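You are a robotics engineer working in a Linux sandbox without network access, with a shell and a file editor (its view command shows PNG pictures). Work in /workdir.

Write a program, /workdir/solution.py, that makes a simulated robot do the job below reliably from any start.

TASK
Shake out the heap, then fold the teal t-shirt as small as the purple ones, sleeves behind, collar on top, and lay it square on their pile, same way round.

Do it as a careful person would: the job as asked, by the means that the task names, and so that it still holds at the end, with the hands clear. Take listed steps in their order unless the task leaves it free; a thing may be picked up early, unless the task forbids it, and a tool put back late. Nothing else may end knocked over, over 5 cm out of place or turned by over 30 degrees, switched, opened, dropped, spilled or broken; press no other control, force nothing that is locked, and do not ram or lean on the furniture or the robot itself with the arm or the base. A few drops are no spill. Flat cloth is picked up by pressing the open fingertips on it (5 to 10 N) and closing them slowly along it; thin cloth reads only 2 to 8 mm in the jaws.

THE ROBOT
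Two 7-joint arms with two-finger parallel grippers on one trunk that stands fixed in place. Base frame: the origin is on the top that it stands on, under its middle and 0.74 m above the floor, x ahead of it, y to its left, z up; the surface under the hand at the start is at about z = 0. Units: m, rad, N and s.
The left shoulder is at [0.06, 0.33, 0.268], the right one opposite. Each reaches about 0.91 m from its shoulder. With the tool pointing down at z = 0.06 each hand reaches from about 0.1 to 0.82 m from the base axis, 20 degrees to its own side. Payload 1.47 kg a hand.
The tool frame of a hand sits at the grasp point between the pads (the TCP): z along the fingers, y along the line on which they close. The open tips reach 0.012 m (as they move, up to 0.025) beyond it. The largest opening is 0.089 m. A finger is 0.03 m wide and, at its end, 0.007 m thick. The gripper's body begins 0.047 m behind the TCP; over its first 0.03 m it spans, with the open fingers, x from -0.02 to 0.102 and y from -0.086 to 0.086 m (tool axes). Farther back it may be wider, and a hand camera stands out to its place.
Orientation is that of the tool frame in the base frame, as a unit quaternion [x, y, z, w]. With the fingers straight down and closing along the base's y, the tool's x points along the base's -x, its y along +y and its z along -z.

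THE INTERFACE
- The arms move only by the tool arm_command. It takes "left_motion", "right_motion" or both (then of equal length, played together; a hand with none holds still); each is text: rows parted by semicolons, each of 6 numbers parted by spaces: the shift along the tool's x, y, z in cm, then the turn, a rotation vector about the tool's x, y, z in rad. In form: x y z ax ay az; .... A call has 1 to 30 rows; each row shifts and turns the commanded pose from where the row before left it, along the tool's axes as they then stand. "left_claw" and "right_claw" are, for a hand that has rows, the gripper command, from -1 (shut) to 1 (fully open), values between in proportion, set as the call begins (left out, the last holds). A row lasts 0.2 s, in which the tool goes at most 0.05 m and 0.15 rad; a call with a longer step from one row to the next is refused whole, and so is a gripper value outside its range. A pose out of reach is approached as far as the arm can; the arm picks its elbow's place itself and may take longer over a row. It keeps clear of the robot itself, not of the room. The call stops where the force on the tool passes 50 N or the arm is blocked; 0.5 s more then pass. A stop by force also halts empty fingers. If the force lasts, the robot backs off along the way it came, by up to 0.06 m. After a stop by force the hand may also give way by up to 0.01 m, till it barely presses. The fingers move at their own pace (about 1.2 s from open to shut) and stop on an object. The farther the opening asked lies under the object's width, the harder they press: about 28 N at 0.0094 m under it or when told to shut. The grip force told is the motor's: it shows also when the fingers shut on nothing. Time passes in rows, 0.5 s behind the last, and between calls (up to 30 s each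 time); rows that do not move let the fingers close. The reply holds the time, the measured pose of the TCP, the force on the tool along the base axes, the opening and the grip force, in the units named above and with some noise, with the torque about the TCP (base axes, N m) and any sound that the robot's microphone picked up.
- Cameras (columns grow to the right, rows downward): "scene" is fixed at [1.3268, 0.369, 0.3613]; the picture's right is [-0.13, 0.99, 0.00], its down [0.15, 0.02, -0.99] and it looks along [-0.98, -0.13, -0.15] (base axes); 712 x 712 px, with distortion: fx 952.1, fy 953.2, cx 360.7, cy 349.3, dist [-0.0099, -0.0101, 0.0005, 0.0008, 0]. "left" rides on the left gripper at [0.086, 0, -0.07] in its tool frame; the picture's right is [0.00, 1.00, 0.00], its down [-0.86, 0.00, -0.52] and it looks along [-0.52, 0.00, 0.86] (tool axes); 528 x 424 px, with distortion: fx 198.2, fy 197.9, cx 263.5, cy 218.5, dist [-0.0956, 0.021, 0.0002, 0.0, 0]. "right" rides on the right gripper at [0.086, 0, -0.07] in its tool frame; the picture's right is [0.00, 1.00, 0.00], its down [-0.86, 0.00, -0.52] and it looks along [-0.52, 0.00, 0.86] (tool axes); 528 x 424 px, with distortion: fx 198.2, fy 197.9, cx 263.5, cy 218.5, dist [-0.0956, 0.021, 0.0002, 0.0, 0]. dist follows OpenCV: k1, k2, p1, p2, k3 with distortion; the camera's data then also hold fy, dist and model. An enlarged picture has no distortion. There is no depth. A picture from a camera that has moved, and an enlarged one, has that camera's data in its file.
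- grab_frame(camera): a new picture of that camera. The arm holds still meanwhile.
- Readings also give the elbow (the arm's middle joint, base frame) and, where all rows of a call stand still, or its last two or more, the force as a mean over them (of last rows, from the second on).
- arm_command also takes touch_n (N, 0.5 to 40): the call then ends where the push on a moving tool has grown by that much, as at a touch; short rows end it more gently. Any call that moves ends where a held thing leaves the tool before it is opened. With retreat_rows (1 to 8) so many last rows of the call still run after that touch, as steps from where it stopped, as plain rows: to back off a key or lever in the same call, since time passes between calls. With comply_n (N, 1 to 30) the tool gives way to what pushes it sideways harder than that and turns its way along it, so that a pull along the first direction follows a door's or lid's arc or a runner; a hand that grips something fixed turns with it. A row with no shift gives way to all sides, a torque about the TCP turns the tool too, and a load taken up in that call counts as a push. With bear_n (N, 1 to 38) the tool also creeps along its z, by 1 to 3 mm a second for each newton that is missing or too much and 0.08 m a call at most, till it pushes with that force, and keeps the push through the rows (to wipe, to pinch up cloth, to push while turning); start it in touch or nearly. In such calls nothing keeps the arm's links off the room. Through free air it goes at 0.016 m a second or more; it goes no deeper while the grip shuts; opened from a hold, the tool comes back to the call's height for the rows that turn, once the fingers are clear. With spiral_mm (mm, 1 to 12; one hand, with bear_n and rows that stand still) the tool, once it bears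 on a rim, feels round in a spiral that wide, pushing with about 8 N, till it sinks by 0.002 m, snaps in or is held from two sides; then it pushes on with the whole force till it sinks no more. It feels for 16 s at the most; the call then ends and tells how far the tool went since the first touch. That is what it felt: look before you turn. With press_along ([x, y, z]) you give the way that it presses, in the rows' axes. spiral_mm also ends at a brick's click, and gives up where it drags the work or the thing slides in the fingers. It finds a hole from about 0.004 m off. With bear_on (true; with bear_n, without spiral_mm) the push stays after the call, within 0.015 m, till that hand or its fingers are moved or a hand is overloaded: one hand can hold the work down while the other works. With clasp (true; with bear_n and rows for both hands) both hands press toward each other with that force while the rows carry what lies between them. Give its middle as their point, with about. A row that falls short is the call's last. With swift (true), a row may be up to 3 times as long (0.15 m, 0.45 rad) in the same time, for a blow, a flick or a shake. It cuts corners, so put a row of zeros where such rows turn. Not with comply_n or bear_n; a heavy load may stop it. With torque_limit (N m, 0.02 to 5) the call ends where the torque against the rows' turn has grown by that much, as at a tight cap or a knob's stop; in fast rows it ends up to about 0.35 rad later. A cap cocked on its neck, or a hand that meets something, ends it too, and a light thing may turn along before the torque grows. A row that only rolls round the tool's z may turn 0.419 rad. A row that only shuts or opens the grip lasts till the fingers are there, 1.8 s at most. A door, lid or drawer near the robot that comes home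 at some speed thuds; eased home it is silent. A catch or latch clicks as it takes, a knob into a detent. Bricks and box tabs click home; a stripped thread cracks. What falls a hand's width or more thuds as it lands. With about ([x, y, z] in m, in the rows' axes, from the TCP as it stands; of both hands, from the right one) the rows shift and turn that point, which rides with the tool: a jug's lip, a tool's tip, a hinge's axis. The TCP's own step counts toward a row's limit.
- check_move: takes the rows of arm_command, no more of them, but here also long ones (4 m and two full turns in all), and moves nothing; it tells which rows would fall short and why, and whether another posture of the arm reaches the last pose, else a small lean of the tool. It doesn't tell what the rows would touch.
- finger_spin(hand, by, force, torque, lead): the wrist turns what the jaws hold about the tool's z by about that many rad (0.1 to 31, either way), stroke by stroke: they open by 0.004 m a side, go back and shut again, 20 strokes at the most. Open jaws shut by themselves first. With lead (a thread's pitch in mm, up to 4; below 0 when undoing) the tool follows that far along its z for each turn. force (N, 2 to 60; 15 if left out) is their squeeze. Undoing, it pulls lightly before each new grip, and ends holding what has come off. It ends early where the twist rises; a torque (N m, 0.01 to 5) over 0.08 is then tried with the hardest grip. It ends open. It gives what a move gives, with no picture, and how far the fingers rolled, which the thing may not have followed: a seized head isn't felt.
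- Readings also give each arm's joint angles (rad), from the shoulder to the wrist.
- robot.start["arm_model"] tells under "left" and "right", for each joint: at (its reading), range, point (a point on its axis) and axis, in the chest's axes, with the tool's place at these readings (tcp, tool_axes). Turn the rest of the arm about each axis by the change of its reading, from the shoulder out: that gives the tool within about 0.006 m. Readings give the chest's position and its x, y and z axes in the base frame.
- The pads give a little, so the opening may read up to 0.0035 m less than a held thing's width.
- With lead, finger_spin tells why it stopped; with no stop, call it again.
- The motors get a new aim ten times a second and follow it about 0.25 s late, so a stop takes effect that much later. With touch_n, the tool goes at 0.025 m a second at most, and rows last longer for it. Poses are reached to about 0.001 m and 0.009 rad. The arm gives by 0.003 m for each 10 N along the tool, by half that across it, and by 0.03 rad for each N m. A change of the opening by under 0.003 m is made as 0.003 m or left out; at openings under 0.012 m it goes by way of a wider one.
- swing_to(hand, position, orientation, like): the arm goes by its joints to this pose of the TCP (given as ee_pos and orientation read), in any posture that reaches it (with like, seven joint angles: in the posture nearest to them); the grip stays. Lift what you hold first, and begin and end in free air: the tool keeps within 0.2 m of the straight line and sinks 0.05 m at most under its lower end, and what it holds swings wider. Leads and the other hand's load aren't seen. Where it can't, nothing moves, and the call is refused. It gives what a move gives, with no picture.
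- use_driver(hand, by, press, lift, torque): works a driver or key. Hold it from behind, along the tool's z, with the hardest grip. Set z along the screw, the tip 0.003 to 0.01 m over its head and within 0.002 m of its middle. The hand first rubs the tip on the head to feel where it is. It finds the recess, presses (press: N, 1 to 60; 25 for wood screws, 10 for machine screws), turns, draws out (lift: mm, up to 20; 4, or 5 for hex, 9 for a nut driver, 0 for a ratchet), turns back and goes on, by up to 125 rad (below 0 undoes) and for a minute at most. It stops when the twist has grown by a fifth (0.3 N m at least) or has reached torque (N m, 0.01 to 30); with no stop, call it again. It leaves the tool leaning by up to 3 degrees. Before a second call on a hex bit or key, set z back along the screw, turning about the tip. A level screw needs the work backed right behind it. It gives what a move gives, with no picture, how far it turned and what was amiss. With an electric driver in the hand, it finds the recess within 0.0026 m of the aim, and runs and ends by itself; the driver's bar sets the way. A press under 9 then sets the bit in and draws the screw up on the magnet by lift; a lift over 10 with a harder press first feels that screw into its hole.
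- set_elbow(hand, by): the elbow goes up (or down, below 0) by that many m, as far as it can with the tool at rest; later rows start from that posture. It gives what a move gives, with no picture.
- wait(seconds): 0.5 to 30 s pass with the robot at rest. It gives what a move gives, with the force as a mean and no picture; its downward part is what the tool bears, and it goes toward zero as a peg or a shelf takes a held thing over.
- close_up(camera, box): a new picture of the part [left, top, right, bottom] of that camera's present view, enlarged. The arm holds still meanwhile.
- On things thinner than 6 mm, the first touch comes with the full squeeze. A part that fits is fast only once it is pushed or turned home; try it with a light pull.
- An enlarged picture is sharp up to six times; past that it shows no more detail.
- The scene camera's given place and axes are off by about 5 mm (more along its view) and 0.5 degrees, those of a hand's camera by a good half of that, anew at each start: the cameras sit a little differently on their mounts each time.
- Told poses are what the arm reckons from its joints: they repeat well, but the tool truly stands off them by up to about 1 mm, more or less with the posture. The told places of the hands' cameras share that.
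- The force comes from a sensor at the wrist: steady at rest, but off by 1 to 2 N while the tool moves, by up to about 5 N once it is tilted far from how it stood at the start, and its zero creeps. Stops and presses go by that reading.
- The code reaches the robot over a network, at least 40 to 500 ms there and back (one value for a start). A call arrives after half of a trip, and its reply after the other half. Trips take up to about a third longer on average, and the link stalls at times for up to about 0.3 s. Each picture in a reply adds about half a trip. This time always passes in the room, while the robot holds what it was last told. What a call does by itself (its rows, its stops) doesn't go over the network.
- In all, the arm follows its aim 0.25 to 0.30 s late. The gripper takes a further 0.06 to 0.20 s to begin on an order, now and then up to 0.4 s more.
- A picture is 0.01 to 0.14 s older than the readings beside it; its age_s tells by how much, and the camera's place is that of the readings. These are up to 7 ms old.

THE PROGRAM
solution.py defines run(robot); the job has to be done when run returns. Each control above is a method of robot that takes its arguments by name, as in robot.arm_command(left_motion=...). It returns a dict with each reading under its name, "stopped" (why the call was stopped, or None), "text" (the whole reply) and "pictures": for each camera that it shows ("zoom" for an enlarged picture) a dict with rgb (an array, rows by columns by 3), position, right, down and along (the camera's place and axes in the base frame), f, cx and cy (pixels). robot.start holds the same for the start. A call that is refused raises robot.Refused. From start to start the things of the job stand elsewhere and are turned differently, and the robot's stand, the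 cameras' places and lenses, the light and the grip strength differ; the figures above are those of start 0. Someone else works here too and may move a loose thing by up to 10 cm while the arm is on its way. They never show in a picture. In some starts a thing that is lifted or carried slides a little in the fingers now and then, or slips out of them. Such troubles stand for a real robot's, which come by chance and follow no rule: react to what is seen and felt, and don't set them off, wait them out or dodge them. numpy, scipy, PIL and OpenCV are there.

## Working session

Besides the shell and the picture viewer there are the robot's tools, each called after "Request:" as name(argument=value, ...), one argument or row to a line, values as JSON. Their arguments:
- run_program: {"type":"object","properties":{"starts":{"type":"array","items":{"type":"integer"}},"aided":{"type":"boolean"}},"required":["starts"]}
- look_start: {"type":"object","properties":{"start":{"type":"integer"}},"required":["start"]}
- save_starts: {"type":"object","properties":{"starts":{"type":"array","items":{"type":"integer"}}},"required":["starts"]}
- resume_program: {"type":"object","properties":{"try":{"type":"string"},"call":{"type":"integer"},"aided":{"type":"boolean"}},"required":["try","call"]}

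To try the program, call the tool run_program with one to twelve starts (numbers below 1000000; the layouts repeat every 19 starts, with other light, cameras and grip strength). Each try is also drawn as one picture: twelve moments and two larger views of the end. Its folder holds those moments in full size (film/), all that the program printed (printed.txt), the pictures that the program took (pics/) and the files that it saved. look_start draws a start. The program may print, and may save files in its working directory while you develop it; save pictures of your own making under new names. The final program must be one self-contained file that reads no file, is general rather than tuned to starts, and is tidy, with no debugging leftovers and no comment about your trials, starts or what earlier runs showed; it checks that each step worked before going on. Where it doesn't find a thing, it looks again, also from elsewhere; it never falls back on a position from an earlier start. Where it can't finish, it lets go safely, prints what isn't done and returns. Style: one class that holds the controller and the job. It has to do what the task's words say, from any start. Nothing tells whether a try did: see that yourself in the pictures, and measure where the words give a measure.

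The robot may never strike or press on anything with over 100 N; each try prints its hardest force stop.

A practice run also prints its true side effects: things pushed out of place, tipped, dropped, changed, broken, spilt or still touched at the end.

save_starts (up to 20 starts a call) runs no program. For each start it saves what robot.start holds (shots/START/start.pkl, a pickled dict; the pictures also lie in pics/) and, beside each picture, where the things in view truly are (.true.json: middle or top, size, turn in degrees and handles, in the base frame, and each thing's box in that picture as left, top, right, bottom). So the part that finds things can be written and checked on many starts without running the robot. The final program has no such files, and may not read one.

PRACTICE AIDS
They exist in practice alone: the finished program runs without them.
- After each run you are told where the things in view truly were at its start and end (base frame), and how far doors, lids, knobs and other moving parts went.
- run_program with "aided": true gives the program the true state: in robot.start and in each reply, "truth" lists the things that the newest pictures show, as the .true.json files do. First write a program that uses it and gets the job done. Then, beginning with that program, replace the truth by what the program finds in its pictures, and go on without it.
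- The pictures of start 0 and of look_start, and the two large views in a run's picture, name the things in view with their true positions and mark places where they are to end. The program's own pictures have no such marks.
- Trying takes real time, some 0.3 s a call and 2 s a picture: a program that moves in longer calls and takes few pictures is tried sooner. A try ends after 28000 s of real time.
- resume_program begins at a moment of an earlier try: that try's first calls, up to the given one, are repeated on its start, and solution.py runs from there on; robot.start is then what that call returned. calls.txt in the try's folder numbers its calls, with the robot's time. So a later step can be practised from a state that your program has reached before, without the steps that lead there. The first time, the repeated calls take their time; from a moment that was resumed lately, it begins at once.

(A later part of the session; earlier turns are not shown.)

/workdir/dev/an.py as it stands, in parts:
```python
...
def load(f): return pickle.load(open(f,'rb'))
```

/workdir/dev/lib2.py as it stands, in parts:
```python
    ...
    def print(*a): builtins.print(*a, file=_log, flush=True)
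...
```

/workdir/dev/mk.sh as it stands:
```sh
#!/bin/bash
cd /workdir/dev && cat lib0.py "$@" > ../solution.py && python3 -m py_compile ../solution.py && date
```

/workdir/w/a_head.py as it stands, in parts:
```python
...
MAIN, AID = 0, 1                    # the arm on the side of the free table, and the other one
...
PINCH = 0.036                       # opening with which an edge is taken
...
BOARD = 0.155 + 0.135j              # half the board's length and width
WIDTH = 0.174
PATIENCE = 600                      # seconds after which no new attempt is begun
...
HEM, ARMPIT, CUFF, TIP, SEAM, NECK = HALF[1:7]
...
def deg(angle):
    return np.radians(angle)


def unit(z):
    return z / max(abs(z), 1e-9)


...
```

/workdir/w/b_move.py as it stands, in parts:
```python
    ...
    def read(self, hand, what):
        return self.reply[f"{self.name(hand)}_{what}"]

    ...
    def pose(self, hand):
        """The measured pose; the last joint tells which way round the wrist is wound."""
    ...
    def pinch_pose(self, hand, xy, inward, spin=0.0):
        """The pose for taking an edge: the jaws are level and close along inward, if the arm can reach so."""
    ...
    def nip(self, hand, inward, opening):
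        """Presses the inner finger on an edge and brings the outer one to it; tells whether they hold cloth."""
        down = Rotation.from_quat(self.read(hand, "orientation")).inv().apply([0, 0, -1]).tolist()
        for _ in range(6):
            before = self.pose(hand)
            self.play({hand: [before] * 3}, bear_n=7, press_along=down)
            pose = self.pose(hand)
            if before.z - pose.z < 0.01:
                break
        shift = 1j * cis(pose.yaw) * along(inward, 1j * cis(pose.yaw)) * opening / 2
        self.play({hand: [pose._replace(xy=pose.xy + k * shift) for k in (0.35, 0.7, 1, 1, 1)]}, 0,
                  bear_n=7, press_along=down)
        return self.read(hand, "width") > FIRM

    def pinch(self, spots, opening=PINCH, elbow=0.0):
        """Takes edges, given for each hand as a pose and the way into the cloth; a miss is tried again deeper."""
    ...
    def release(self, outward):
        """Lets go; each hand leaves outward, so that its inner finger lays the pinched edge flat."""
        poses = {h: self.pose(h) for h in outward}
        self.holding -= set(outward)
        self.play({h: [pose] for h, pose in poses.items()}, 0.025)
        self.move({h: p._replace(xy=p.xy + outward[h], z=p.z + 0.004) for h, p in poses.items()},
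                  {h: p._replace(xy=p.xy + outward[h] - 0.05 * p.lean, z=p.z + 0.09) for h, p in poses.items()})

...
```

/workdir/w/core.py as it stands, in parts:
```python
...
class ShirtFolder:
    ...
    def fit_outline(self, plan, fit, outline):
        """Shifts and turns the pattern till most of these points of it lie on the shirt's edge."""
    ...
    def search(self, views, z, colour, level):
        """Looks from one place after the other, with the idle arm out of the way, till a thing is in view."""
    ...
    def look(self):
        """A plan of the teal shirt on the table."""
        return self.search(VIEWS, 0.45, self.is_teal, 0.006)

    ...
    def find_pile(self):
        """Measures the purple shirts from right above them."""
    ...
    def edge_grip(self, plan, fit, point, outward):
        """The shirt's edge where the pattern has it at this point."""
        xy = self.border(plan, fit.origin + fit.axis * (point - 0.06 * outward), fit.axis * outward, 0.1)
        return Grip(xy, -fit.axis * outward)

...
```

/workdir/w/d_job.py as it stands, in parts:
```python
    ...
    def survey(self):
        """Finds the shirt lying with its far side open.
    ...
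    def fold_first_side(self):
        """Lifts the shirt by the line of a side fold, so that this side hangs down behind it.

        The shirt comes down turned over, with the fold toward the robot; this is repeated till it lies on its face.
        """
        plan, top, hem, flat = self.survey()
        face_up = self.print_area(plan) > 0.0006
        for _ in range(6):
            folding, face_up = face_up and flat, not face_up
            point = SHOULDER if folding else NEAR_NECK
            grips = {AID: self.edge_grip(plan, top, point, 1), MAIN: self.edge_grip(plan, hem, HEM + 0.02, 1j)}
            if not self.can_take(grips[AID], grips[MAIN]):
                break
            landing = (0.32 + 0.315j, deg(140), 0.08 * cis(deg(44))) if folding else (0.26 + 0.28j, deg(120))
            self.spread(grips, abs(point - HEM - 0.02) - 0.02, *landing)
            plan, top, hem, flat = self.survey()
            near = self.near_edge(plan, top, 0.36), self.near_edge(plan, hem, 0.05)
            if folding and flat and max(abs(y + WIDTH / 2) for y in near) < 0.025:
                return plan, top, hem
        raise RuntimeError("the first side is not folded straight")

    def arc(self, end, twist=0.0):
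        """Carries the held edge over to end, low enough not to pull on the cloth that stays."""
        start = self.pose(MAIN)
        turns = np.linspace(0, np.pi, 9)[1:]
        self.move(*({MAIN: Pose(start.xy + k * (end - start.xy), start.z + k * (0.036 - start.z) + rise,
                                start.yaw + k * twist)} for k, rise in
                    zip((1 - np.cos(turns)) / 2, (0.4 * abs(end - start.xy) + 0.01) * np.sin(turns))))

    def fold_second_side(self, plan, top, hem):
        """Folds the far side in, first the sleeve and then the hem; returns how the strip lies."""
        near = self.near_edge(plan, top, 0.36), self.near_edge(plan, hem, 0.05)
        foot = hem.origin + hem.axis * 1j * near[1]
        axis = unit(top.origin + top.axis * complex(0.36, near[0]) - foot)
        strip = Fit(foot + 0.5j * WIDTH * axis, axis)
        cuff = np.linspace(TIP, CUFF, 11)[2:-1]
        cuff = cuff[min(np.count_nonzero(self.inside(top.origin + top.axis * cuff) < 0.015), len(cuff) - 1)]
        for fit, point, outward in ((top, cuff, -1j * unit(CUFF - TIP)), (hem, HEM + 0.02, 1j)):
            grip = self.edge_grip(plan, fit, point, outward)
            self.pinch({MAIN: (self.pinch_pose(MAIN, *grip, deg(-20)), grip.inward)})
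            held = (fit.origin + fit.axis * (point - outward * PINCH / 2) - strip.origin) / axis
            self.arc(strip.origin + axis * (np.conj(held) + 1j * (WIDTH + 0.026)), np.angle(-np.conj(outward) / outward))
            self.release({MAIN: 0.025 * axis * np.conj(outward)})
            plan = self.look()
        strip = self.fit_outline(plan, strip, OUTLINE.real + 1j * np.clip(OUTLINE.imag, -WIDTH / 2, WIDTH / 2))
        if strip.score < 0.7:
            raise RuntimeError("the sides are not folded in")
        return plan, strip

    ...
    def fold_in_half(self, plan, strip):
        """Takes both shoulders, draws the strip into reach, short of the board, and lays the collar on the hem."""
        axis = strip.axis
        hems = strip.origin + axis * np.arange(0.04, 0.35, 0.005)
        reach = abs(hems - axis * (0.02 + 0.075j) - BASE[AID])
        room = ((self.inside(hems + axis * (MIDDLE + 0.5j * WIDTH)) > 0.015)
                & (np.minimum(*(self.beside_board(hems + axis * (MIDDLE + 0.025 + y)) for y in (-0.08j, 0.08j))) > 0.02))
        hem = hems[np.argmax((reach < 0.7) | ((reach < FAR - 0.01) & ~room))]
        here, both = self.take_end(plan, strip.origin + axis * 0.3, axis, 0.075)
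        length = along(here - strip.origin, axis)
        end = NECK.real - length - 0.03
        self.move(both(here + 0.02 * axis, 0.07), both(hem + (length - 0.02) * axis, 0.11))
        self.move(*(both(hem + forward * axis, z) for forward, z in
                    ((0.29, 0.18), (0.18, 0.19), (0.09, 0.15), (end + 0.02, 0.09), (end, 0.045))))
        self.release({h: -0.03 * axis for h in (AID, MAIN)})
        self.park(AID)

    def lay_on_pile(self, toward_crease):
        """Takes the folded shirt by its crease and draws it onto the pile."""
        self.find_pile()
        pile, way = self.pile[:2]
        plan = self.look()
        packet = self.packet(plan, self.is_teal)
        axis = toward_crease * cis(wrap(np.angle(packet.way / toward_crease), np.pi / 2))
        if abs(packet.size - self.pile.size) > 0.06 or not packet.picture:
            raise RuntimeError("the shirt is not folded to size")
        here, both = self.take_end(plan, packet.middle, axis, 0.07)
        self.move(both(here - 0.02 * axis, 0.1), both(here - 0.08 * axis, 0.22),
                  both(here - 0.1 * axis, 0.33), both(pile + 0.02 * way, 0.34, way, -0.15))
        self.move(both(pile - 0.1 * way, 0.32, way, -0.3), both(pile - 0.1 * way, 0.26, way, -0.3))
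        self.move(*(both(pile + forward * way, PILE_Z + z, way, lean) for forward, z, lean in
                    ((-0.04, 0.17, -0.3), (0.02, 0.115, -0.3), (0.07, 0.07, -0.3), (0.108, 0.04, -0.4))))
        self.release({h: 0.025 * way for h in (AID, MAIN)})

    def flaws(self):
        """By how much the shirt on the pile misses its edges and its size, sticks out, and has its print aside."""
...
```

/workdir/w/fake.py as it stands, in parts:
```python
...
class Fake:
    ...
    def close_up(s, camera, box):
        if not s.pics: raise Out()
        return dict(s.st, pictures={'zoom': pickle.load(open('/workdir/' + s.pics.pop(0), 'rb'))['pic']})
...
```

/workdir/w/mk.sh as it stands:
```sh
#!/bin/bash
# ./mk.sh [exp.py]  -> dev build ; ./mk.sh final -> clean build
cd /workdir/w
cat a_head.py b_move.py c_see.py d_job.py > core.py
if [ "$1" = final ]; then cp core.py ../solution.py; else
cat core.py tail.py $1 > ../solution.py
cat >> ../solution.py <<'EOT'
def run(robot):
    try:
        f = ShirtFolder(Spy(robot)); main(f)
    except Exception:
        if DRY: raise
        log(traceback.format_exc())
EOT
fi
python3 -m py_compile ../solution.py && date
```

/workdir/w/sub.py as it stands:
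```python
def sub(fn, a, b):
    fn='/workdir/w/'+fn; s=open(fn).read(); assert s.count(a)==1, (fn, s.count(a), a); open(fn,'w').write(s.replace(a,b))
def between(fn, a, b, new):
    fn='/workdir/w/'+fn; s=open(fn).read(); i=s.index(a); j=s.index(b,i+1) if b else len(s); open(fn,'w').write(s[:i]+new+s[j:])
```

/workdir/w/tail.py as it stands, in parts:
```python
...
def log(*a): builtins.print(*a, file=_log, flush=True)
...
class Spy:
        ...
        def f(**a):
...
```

View /workdir/tmp/a.jpg

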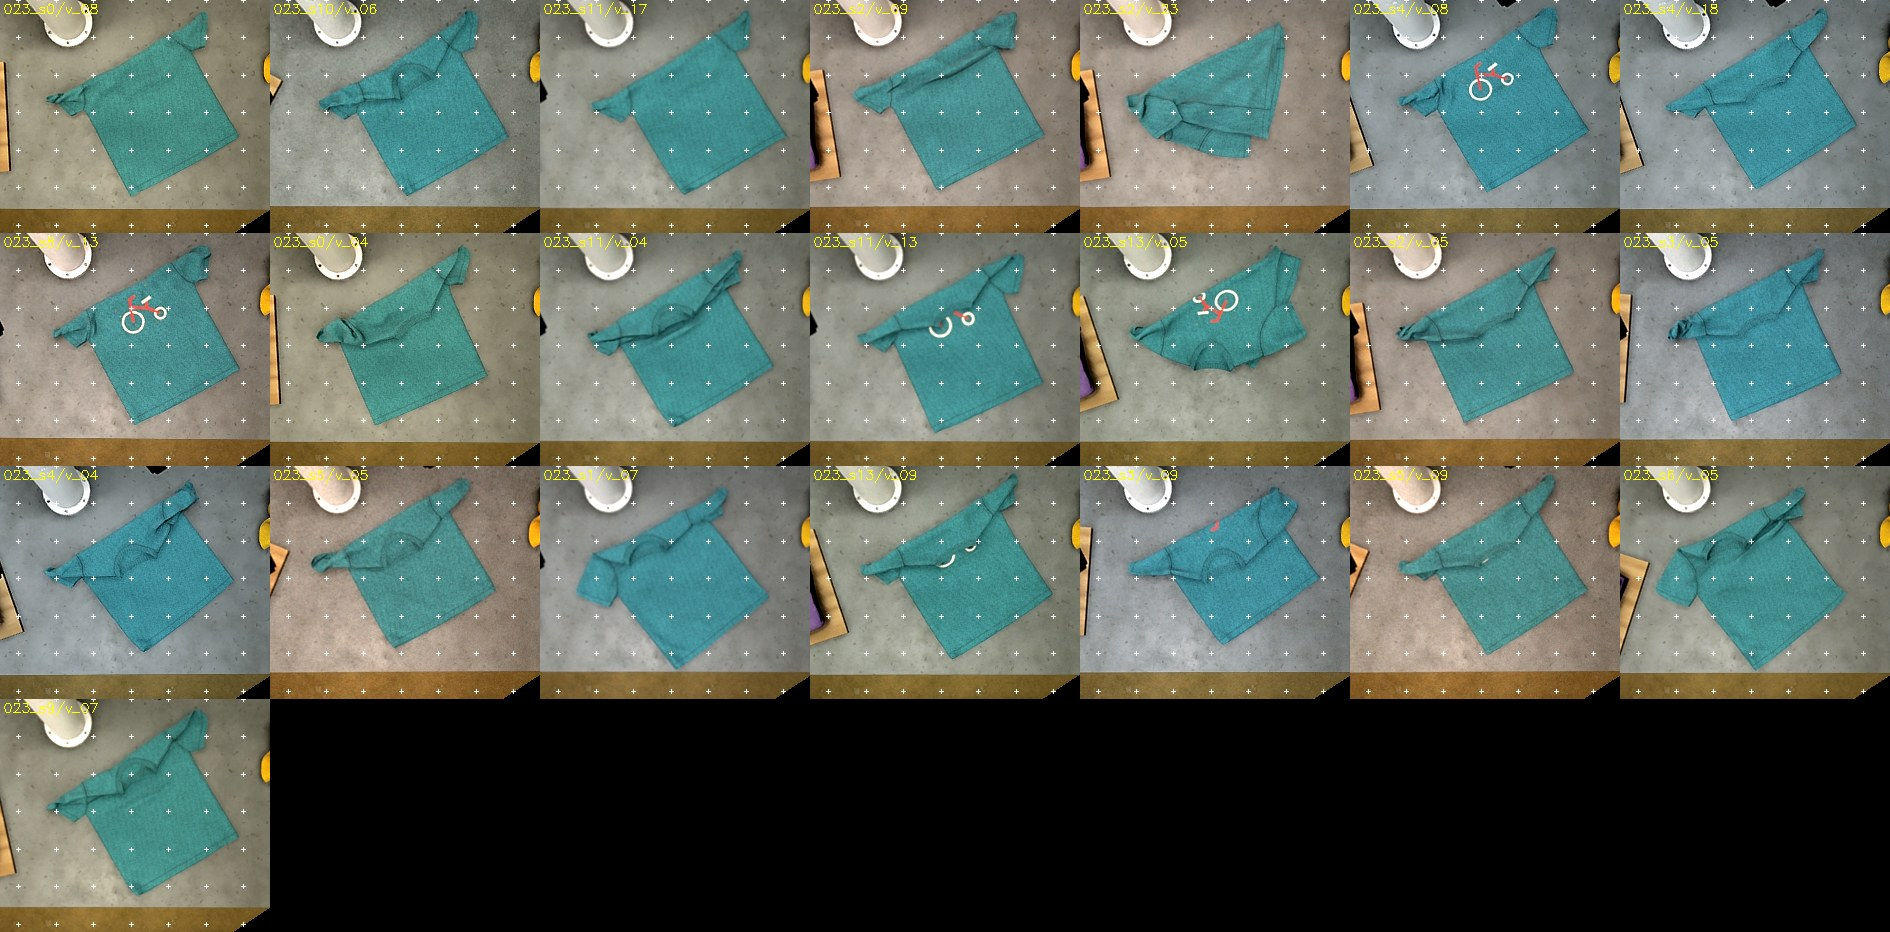

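```bash
cd /workdir && sed -n '/> fold_in_half/,/> recover/p' runs/023_start4/log.txt | cut -c1-200; sed -n 84,90p runs/023_start6/calls.txt | cut -c1-150; grep -n "#8[5-8] " runs/023_start6/log.txt | cut -c1-100
cd w; python3 - <<'E'
from sub import *
sub('a_head.py','WIDTH = 0.174','WIDTH = 0.16')
sub('b_move.py','if before.z - pose.z < 0.01:','if self.read(hand, "contact_force")[2] > 3 or before.z - pose.z < 0.003:')
sub('b_move.py','for _ in range(6):\n            before','for _ in range(8):\n            before')
between('d_job.py','        for fit, point, outward in ((top, cuff','        strip = self.fit_outline(plan, strip','''        for fit, point, outward, slack in ((top, cuff, -1j * unit(CUFF - TIP), 0.026j), (hem, HEM + 0.02, 1j, -0.005)):
            grip = self.edge_grip(plan, fit, point, outward)
            self.pinch({MAIN: (self.pinch_pose(MAIN, *grip, deg(-20)), grip.inward)})
            held = (fit.origin + fit.axis * (point - outward * PINCH / 2) - strip.origin) / axis
            self.arc(strip.origin + axis * (np.conj(held) + 1j * WIDTH + slack), np.angle(-np.conj(outward) / outward))
            self.release({MAIN: 0.025 * axis * np.conj(outward)})
            plan = self.look()
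''')
sub('d_job.py','strip.origin + axis * 0.3, axis, 0.075)','strip.origin + axis * 0.3, axis, 0.07)')
sub('d_job.py','(0.07, 0.07, -0.3), (0.108, 0.04, -0.4)','(0.066, 0.07, -0.3), (0.103, 0.04, -0.4)')
E
cat > x4.py <<'E'
def main(f):
    f.find_pile()
    plan, top, hem, flat = f.survey()
    plan, strip = f.fold_second_side(plan, top, hem)
    f.fold_in_half(plan, strip)
    f.lay_on_pile(strip.axis)
    f.flaws()
    f.robot.close_up(camera="scene", box=[0, 380, 360, 640])
E
./mk.sh x4.py
```

```text
> fold_in_half [plan Fit(O=(0.149,0.648) th=-53 n=0 off=1.000 sc=0.783)] 
> pinch [{1:[(0.331,0.281,0.033 y37 l12@37) (-0.601,0.799)] 0:[(0.453,0.368,0.033 y37 l8@-143) (-0.601,0.799)]} 0.044 0.500] 
  #320 t=677.6/3963 swi l p=[0.464 0.377 0.133] F=[ 0.1 -0.3 -0.5] w=0.0888 e=[0.12 0.34 0.56] q=[-0.2  0.   0.   2.3  0.1  1.   0.4]
  #321 t=679.5/3964 swi r p=[0.315 0.268 0.133] F=[ 0.1 -0.1  0.5] w=0.0248 e=[ 0.13 -0.14  0.48] q=[ 1.3  0.6 -0.1  1.6 -0.1  0.8  0.6]
  #322 t=681.7/3969 arm l p=[0.453 0.368 0.033] F=[-0.1 -0.1  0. ] w=0.0444 e=[0.17 0.35 0.54] q=[-0.1  0.2  0.   2.4  0.1  0.7  0.4]
  #322 t=681.7/3969 arm r p=[0.331 0.281 0.033] F=[0.1 0.4 0.3] w=0.0440 e=[ 0.15 -0.1   0.44] q=[ 1.2  0.8 -0.1  1.5 -0.1  0.6  0.6]
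  #323 t=683.1/3975 arm r p=[0.332 0.282 0.028] F=[-0.2 -0.1  5. ] w=0.0440 e=[ 0.15 -0.1   0.44] q=[ 1.2  0.8 -0.1  1.5 -0.1  0.6  0.6]
  #324 t=684.9/3983 arm r p=[0.319 0.3   0.029] F=[-0.6 -0.7  7.1] w=0.0000 e=[ 0.14 -0.09  0.42] q=[ 1.3  0.8 -0.1  1.5 -0.1  0.7  0.6]
  #325 t=687.2/3993 arm r p=[0.319 0.3   0.029] F=[0.3 0.  1.6] w=0.0440 e=[ 0.14 -0.09  0.42] q=[ 1.3  0.8 -0.1  1.5 -0.1  0.7  0.6]
  #326 t=688.4/3998 arm r p=[0.318 0.298 0.077] F=[-0.1  0.5  0.4] w=0.0440 e=[ 0.14 -0.1   0.45] q=[ 1.3  0.8 -0.1  1.5 -0.1  0.8  0.6]
  #327 t=690.1/4005 arm r p=[0.325 0.29  0.033] F=[0.2 0.3 0.7] w=0.0440 e=[ 0.14 -0.1   0.43] q=[ 1.2  0.8 -0.1  1.5 -0.1  0.7  0.6]
  #328 t=691.5/4012 arm r p=[0.325 0.291 0.029] F=[-0.5 -0.3  4.5] w=0.0444 e=[ 0.14 -0.1   0.43] q=[ 1.2  0.8 -0.1  1.5 -0.1  0.7  0.6]
  #329 t=693.3/4023 arm r p=[0.313 0.309 0.03 ] F=[ 0.  -0.4  6.5] w=0.0020 e=[ 0.14 -0.09  0.42] q=[ 1.3  0.9 -0.1  1.4 -0.1  0.7  0.7]
  #330 t=694.7/4032 arm l p=[0.454 0.369 0.028] F=[-2.7 -0.5  8.5] w=0.0448 e=[0.17 0.34 0.54] q=[-0.1  0.2  0.   2.4  0.1  0.6  0.4]
  #331 t=696.5/4043 arm l p=[0.442 0.387 0.029] F=[ 0.7 -0.2  5.3] w=0.0015 e=[0.17 0.35 0.55] q=[-0.2  0.2  0.   2.4  0.1  0.6  0.4]
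  #332 t=698.8/4056 arm l p=[0.442 0.387 0.029] F=[ 0.  -0.5  0.6] w=0.0440 e=[0.16 0.35 0.55] q=[-0.2  0.2  0.   2.5  0.1  0.6  0.4]
  #333 t=700.0/4062 arm l p=[0.44  0.386 0.08 ] F=[ 0.   0.3 -0.7] w=0.0440 e=[0.13 0.34 0.56] q=[-0.2  0.1 -0.   2.4  0.1  0.8  0.4]
  #334 t=701.5/4071 arm l p=[0.447 0.377 0.032] F=[ 0.2  0.6 -0.2] w=0.0440 e=[0.17 0.35 0.55] q=[-0.2  0.2  0.   2.4  0.1  0.6  0.4]
  #335 t=703.0/4079 arm l p=[0.448 0.378 0.028] F=[-1.9 -0.5  8.2] w=0.0448 e=[0.17 0.35 0.54] q=[-0.2  0.2  0.   2.4  0.1  0.6  0.4]
  #336 t=704.8/4092 arm l p=[0.436 0.395 0.03 ] F=[ 0.  -2.   6.8] w=0.0032 e=[0.16 0.35 0.55] q=[-0.2  0.2 -0.   2.5  0.1  0.6  0.4]
  #337 t=707.7/4106 arm l p=[0.56  0.229 0.105] F=[-0.3 -0.4 -0.5] w=0.0028 e=[0.21 0.32 0.52] q=[0.1 0.4 0.1 1.9 0.1 1.  0.8]
  #337 t=707.7/4106 arm r p=[0.439 0.14  0.104] F=[0.2 0.7 0.2] w=0.0020 e=[ 0.17 -0.19  0.51] q=[ 0.9  0.5 -0.   1.9 -0.1  0.6  0.3]
  #338 t=711.5/4126 arm l p=[0.367 0.486 0.045] F=[ 0.1 -0.1  1.2] w=0.0028 e=[0.16 0.37 0.55] q=[-0.3  0.2 -0.2  2.4  0.   0.9  0.1]
  #338 t=711.5/4126 arm r p=[0.244 0.4   0.045] F=[0.4 0.6 0.9] w=0.0020 e=[ 0.14 -0.07  0.39] q=[ 1.2  1.   0.1  1.3 -0.1  0.5  0.7]
  #339 t=713.9/4140 arm l p=[0.368 0.485 0.045] F=[-0.4  0.4  0.2] w=0.0248 e=[0.16 0.37 0.55] q=[-0.3  0.2 -0.2  2.4  0.   0.9  0.1]
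  #339 t=713.9/4140 arm r p=[0.244 0.4   0.045] F=[0.  0.6 0.6] w=0.0248 e=[ 0.14 -0.07  0.39] q=[ 1.2  1.   0.1  1.3 -0.1  0.5  0.7]
  #340 t=715.2/4146 arm l p=[0.351 0.51  0.059] F=[-2.1 -0.7 -0.8] w=0.0248 e=[0.14 0.37 0.55] q=[-0.3  0.1 -0.2  2.4  0.   1.   0.1]
  #340 t=715.2/4146 arm r p=[0.225 0.425 0.068] F=[1.8 1.8 6.8] w=0.0248 e=[ 0.13 -0.07  0.39] q=[ 1.3  1.   0.1  1.3 -0.1  0.4  0.7]
  STOPPED stopped in row 3 (left hand): the arm was blocked (arm near the other arm); the commanded pose is now the measured one
! fold_in_half failed: stopped in row 3 (left hand): the arm was blocked (arm near the other arm); the commanded pose is now the measured one
> recover [] 
84 171.0 s arm_command
85 173.0 s swing_to
86 175.1 s swing_to
87 176.9 s arm_command
88 177.0 s close_up
89 179.3 s swing_to
90 180.9 s arm_command
136:  #85 t=173.0/1139 swi r p=[ 0.4  -0.1   0.35] F=[ 0.  -0.1 -0.1] w=0.0248 e=[ 0.04 -0.33  0.57]
137:  #86 t=175.1/1141 swi l p=[0.321 0.5   0.451] F=[-0.4  0.6  0. ] w=0.0245 e=[-0.06  0.27  0.53]
138:  #87 t=176.9/1144 arm l p=[0.321 0.5   0.45 ] F=[-0.3  0.6  0. ] w=0.0889 e=[-0.06  0.27  0.53]
139:  #88 PIC v_07 left {'own_corners': [[0.111, 0.643, 0.017], [0.238, 0.747, 0.002], [0.544, 0.562
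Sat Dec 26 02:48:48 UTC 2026
```

```bash
cd /workdir && cat dev/kin.py; python3 - <<'E'
import re,glob
for d in sorted(glob.glob('runs/02[23]_start*')):
    L=open(d+'/log.txt').read().split('\n')
    for i,l in enumerate(L):
        if l.startswith('> fold_in_half'):
            seg=[]
            for k in L[i+1:]:
                if k.startswith(('> lay','> recover')): break
                seg.append(k)
            r=[k for k in seg if ' arm r ' in k]; ll=[k for k in seg if ' arm l ' in k]
            print(d[5:],re.search(r'th=\S+',l)[0],re.search(r'p=\[.*?\]',r[-2])[0],re.search(r'p=\[.*?\]',r[-1])[0],re.search(r'F=\[.*?\]',r[-1])[0],re.search(r'e=.*',ll[-1])[0],'BLOCK' if any('blocked' in k for k in seg) else '')
E
```

```text
class Kin:
    def __init__(s, start, h):
        m = start["arm_model"][h]; c = np.array(start["chest position"]); A = np.array(start["chest axes"]).T
        s.q0 = np.array(m["at"]); s.lim = np.array(m["range"])
        s.pt = np.array(m["point"]) @ A.T + c; ax = np.array(m["axis"]) @ A.T; s.ax = ax / np.linalg.norm(ax, axis=1)[:, None]
        s.p0 = A @ m["tcp"] + c; s.R0 = Rot.from_matrix(A @ np.array(m["tool_axes"]).T).as_matrix()
    def fk(s, q):
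        R, t = np.eye(3), np.zeros(3); pts, axs = [], []
        M = Rot.from_rotvec(s.ax * (q - s.q0)[:, None]).as_matrix()
        for i in range(7):
            p = R @ s.pt[i] + t; pts.append(p); axs.append(R @ s.ax[i])
            R = R @ M[i]; t = p - R @ s.pt[i]
        return R @ s.p0 + t, R @ s.R0, np.array(pts), np.array(axs)
    def ik(s, q, p, R, n=30):
        q = np.array(q, float)
        for _ in range(n):
            tp, tR, pts, axs = s.fk(q)
            e = np.r_[p - tp, 0.3 * Rot.from_matrix(R @ tR.T).as_rotvec()]
            if np.linalg.norm(e) < 3e-4: break
            J = np.vstack([np.cross(axs, tp - pts).T, 0.3 * axs.T])
            dq = J.T @ np.linalg.solve(J @ J.T + 1e-4 * np.eye(6), e)
            q = np.clip(q + dq * min(1, 0.3 / np.abs(dq).max()), s.lim[:, 0], s.lim[:, 1])
        return q, np.linalg.norm(e)
022_start1 th=-54 p=[0.274 0.359 0.046] p=[0.247 0.372 0.136] F=[ 0.7 -0.5 -0.7] e=[0.07 0.34 0.56] q=[-0.2 -0.1 -0.2  2.5  0.   1.   0.2] 
022_start12 th=-52 p=[0.298 0.377 0.045] p=[0.27  0.383 0.132] F=[ 0.6 -0.2 -0.4] e=[0.09 0.35 0.56] q=[-0.3 -0.1 -0.1  2.4  0.   1.   0.2] 
022_start16 th=-54 p=[0.285 0.354 0.046] p=[0.257 0.367 0.136] F=[ 1.  -0.4  1. ] e=[0.08 0.34 0.56] q=[-0.2 -0.1 -0.1  2.4  0.   1.   0.3] 
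022_start18 th=-55 p=[0.269 0.374 0.046] p=[0.241 0.384 0.136] F=[0.8 0.7 1. ] e=[0.07 0.34 0.56] q=[-0.3 -0.1 -0.2  2.4  0.   1.   0.2] 
022_start2 th=-57 p=[0.253 0.394 0.046] p=[0.224 0.402 0.135] F=[ 0.9  0.1 -0.6] e=[0.05 0.37 0.56] q=[ 0.2 -0.2 -0.7  2.5 -0.1  1.   0.2] 
022_start5 th=-58 p=[0.254 0.36  0.046] p=[0.226 0.375 0.135] F=[0.2 0.  0.2] e=[0.05 0.34 0.56] q=[-0.2 -0.2 -0.2  2.5 -0.   1.   0.2] 
022_start5 th=-55 p=[0.29  0.34  0.044] p=[0.264 0.356 0.136] F=[-0.1  0.1  0.3] e=[0.08 0.34 0.57] q=[-0.2 -0.1 -0.1  2.4  0.   1.   0.3] 
022_start6 th=-53 p=[0.221 0.421 0.054] p=[0.222 0.421 0.055] F=[-0.5 -0.8  0.3] e=[0.11 0.36 0.56] q=[ 0.1  0.  -0.6  2.6  0.1  0.7  0.1] BLOCK
022_start8 th=-53 p=[0.284 0.361 0.045] p=[0.254 0.374 0.137] F=[-0.4  0.6  0.7] e=[0.07 0.34 0.57] q=[-0.3 -0.1 -0.2  2.4  0.   1.   0.2] 
022_start8 th=-56 p=[0.268 0.359 0.046] p=[0.241 0.373 0.136] F=[-0.6  0.5 -0.3] e=[0.06 0.34 0.56] q=[-0.1 -0.2 -0.3  2.5 -0.   1.   0.2] 
023_start0 th=-54 p=[0.259 0.39  0.044] p=[0.237 0.396 0.135] F=[ 0.5  0.  -0.7] e=[0.11 0.36 0.56] q=[-0.3  0.  -0.2  2.3 -0.   1.2  0.2] 
023_start1 th=-52 p=[0.285 0.353 0.045] p=[0.261 0.364 0.137] F=[ 0.6 -0.5 -0.9] e=[0.1  0.35 0.56] q=[-0.2 -0.  -0.2  2.3  0.   1.1  0.3] 
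023_start10 th=-52 p=[0.288 0.341 0.045] p=[0.265 0.355 0.134] F=[0.4 0.1 0.2] e=[0.1  0.34 0.56] q=[-0.2 -0.  -0.1  2.3  0.   1.1  0.3] 
023_start11 th=-53 p=[0.287 0.356 0.046] p=[0.262 0.367 0.137] F=[-0.4  0.5 -0.8] e=[0.1  0.35 0.56] q=[-0.2 -0.  -0.1  2.3  0.   1.1  0.3] 
023_start13 th=-51 p=[0.214 0.438 0.044] p=[0.193 0.434 0.135] F=[ 0.9 -0.5  0. ] e=[0.14 0.35 0.56] q=[ 0.3  0.1 -1.   2.2  0.1  1.3 -0.1] 
023_start2 th=-53 p=[0.235 0.416 0.045] p=[0.214 0.416 0.134] F=[ 0.3 -0.3  0. ] e=[0.12 0.36 0.56] q=[-0.1  0.1 -0.6  2.2 -0.   1.2  0. ] 
023_start2 th=-52 p=[0.216 0.409 0.045] p=[0.198 0.411 0.136] F=[ 0.7 -0.6 -0.2] e=[0.12 0.36 0.56] q=[ 0.   0.1 -0.7  2.2  0.   1.3  0. ] 
023_start3 th=-51 p=[0.264 0.382 0.045] p=[0.241 0.388 0.136] F=[-0.4  0.3  0.1] e=[0.11 0.35 0.56] q=[-0.3 -0.  -0.2  2.3 -0.   1.1  0.2] 
023_start4 th=-53 p=[0.244 0.4   0.045] p=[0.225 0.425 0.068] F=[1.8 1.8 6.8] e=[0.14 0.37 0.55] q=[-0.3  0.1 -0.2  2.4  0.   1.   0.1] BLOCK
023_start5 th=-52 p=[0.293 0.334 0.047] p=[0.27  0.348 0.137] F=[ 0.3 -0.1  0.6] e=[0.09 0.35 0.56] q=[-0.1 -0.1 -0.3  2.4  0.   1.   0.3] 
023_start6 th=-50 p=[0.261 0.395 0.044] p=[0.237 0.398 0.135] F=[-0.3 -0.6 -0.1] e=[0.11 0.36 0.56] q=[-0.3  0.  -0.2  2.3 -0.   1.2  0.2] 
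023_start8 th=-52 p=[0.276 0.35  0.045] p=[0.254 0.363 0.136] F=[-0.4  0.5  0.1] e=[0.1  0.35 0.56] q=[-0.1 -0.  -0.3  2.3 -0.   1.1  0.3] 
023_start9 th=-48 p=[0.257 0.392 0.045] p=[0.233 0.395 0.136] F=[0.1 0.6 0.5] e=[0.11 0.36 0.56] q=[-0.4  0.  -0.2  2.3  0.   1.2  0.2] 
```

Request:
resume_program(
  try="023_start6",
  call=87,
  aided=true,
)

```text
start 6: the program ran to its end; ended at 284 s after 64 calls; force stops 0; side effects: none; picture: runs/024_start6/film.png
truly, at the start (base frame, m): teal painting t-shirt middle [0.329, 0.399, 0.032], its own corners (two of the hem, then the upper outer ends) [[0.314, 0.361, 0.001], [0.312, 0.413, 0.001], [0.32, 0.515, 0.003], [0.391, 0.36, 0.001]], the middle of its top edge [0.326, 0.434, 0.05], 19% lying open; folded purple t-shirt middle [0.363, 0.068, 0.04], turned 73.0 degrees; folded purple t-shirt middle [0.354, 0.067, 0.019], turned 71.0 degrees; t-shirt board middle [0.357, 0.065, 0.005], turned 72.0 degrees
truly, at the end (base frame, m): teal painting t-shirt middle [0.384, 0.067, 0.067], its own corners (two of the hem, then the upper outer ends) [[0.271, 0.053, 0.058], [0.283, 0.127, 0.059], [0.427, 0.087, 0.063], [0.385, 0.1, 0.082]], the middle of its top edge [0.288, 0.11, 0.067], 25% lying open; folded purple t-shirt middle [0.363, 0.068, 0.04], turned 73.0 degrees; folded purple t-shirt middle [0.354, 0.067, 0.019], turned 71.0 degrees; t-shirt board middle [0.357, 0.065, 0.005], turned 72.0 degrees
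```

```bash
cd /workdir; w/lg.sh 024; python3 tmp/seq.py 024 0 4; python3 - <<'E'
import cv2,pickle,glob,numpy as np
a=cv2.imread('/workdir/tmp/a.jpg'); f=sorted(glob.glob('/workdir/runs/024_start6/v_*.pkl'))[-1]
b=pickle.load(open(f,'rb'))['pic']['rgb'][:,:,::-1]; b=cv2.resize(b,(760,int(760*b.shape[0]/b.shape[1])))
o=np.zeros((a.shape[0]+b.shape[0],a.shape[1],3),np.uint8); o[:a.shape[0]]=a; o[a.shape[0]:,:760]=b; cv2.imwrite('/workdir/tmp/a.jpg',o)
E
```

```text
=== 024_start6: t=283.8/460 elbow -0.12 | v01#4 | v02#7 S(-57 0.95 -43 1.00 flat) FOLD_SECOND_SIDE n-0.099 n-0.067 | v03#17 | v04#27 o(-49 0.91) FOLD_IN_HALF LAY_ON_PILE | v05#43 | v06#47 | v07#63 
   = flaws [[ 0.002 -0.021  0.006 -0.006] [-0.02 -0.  ] [0.018 0.016 0.014 0.011] (0.012,0.014)]
 | v08#64
024_s6/v_06 (0.2+0.197j) = flaws [[ 0.002 -0.021  0.006 -0.006] [-0.02 -0.  ] [0.018 0.016 0.014 0.011] (0.012,0.014)]
```

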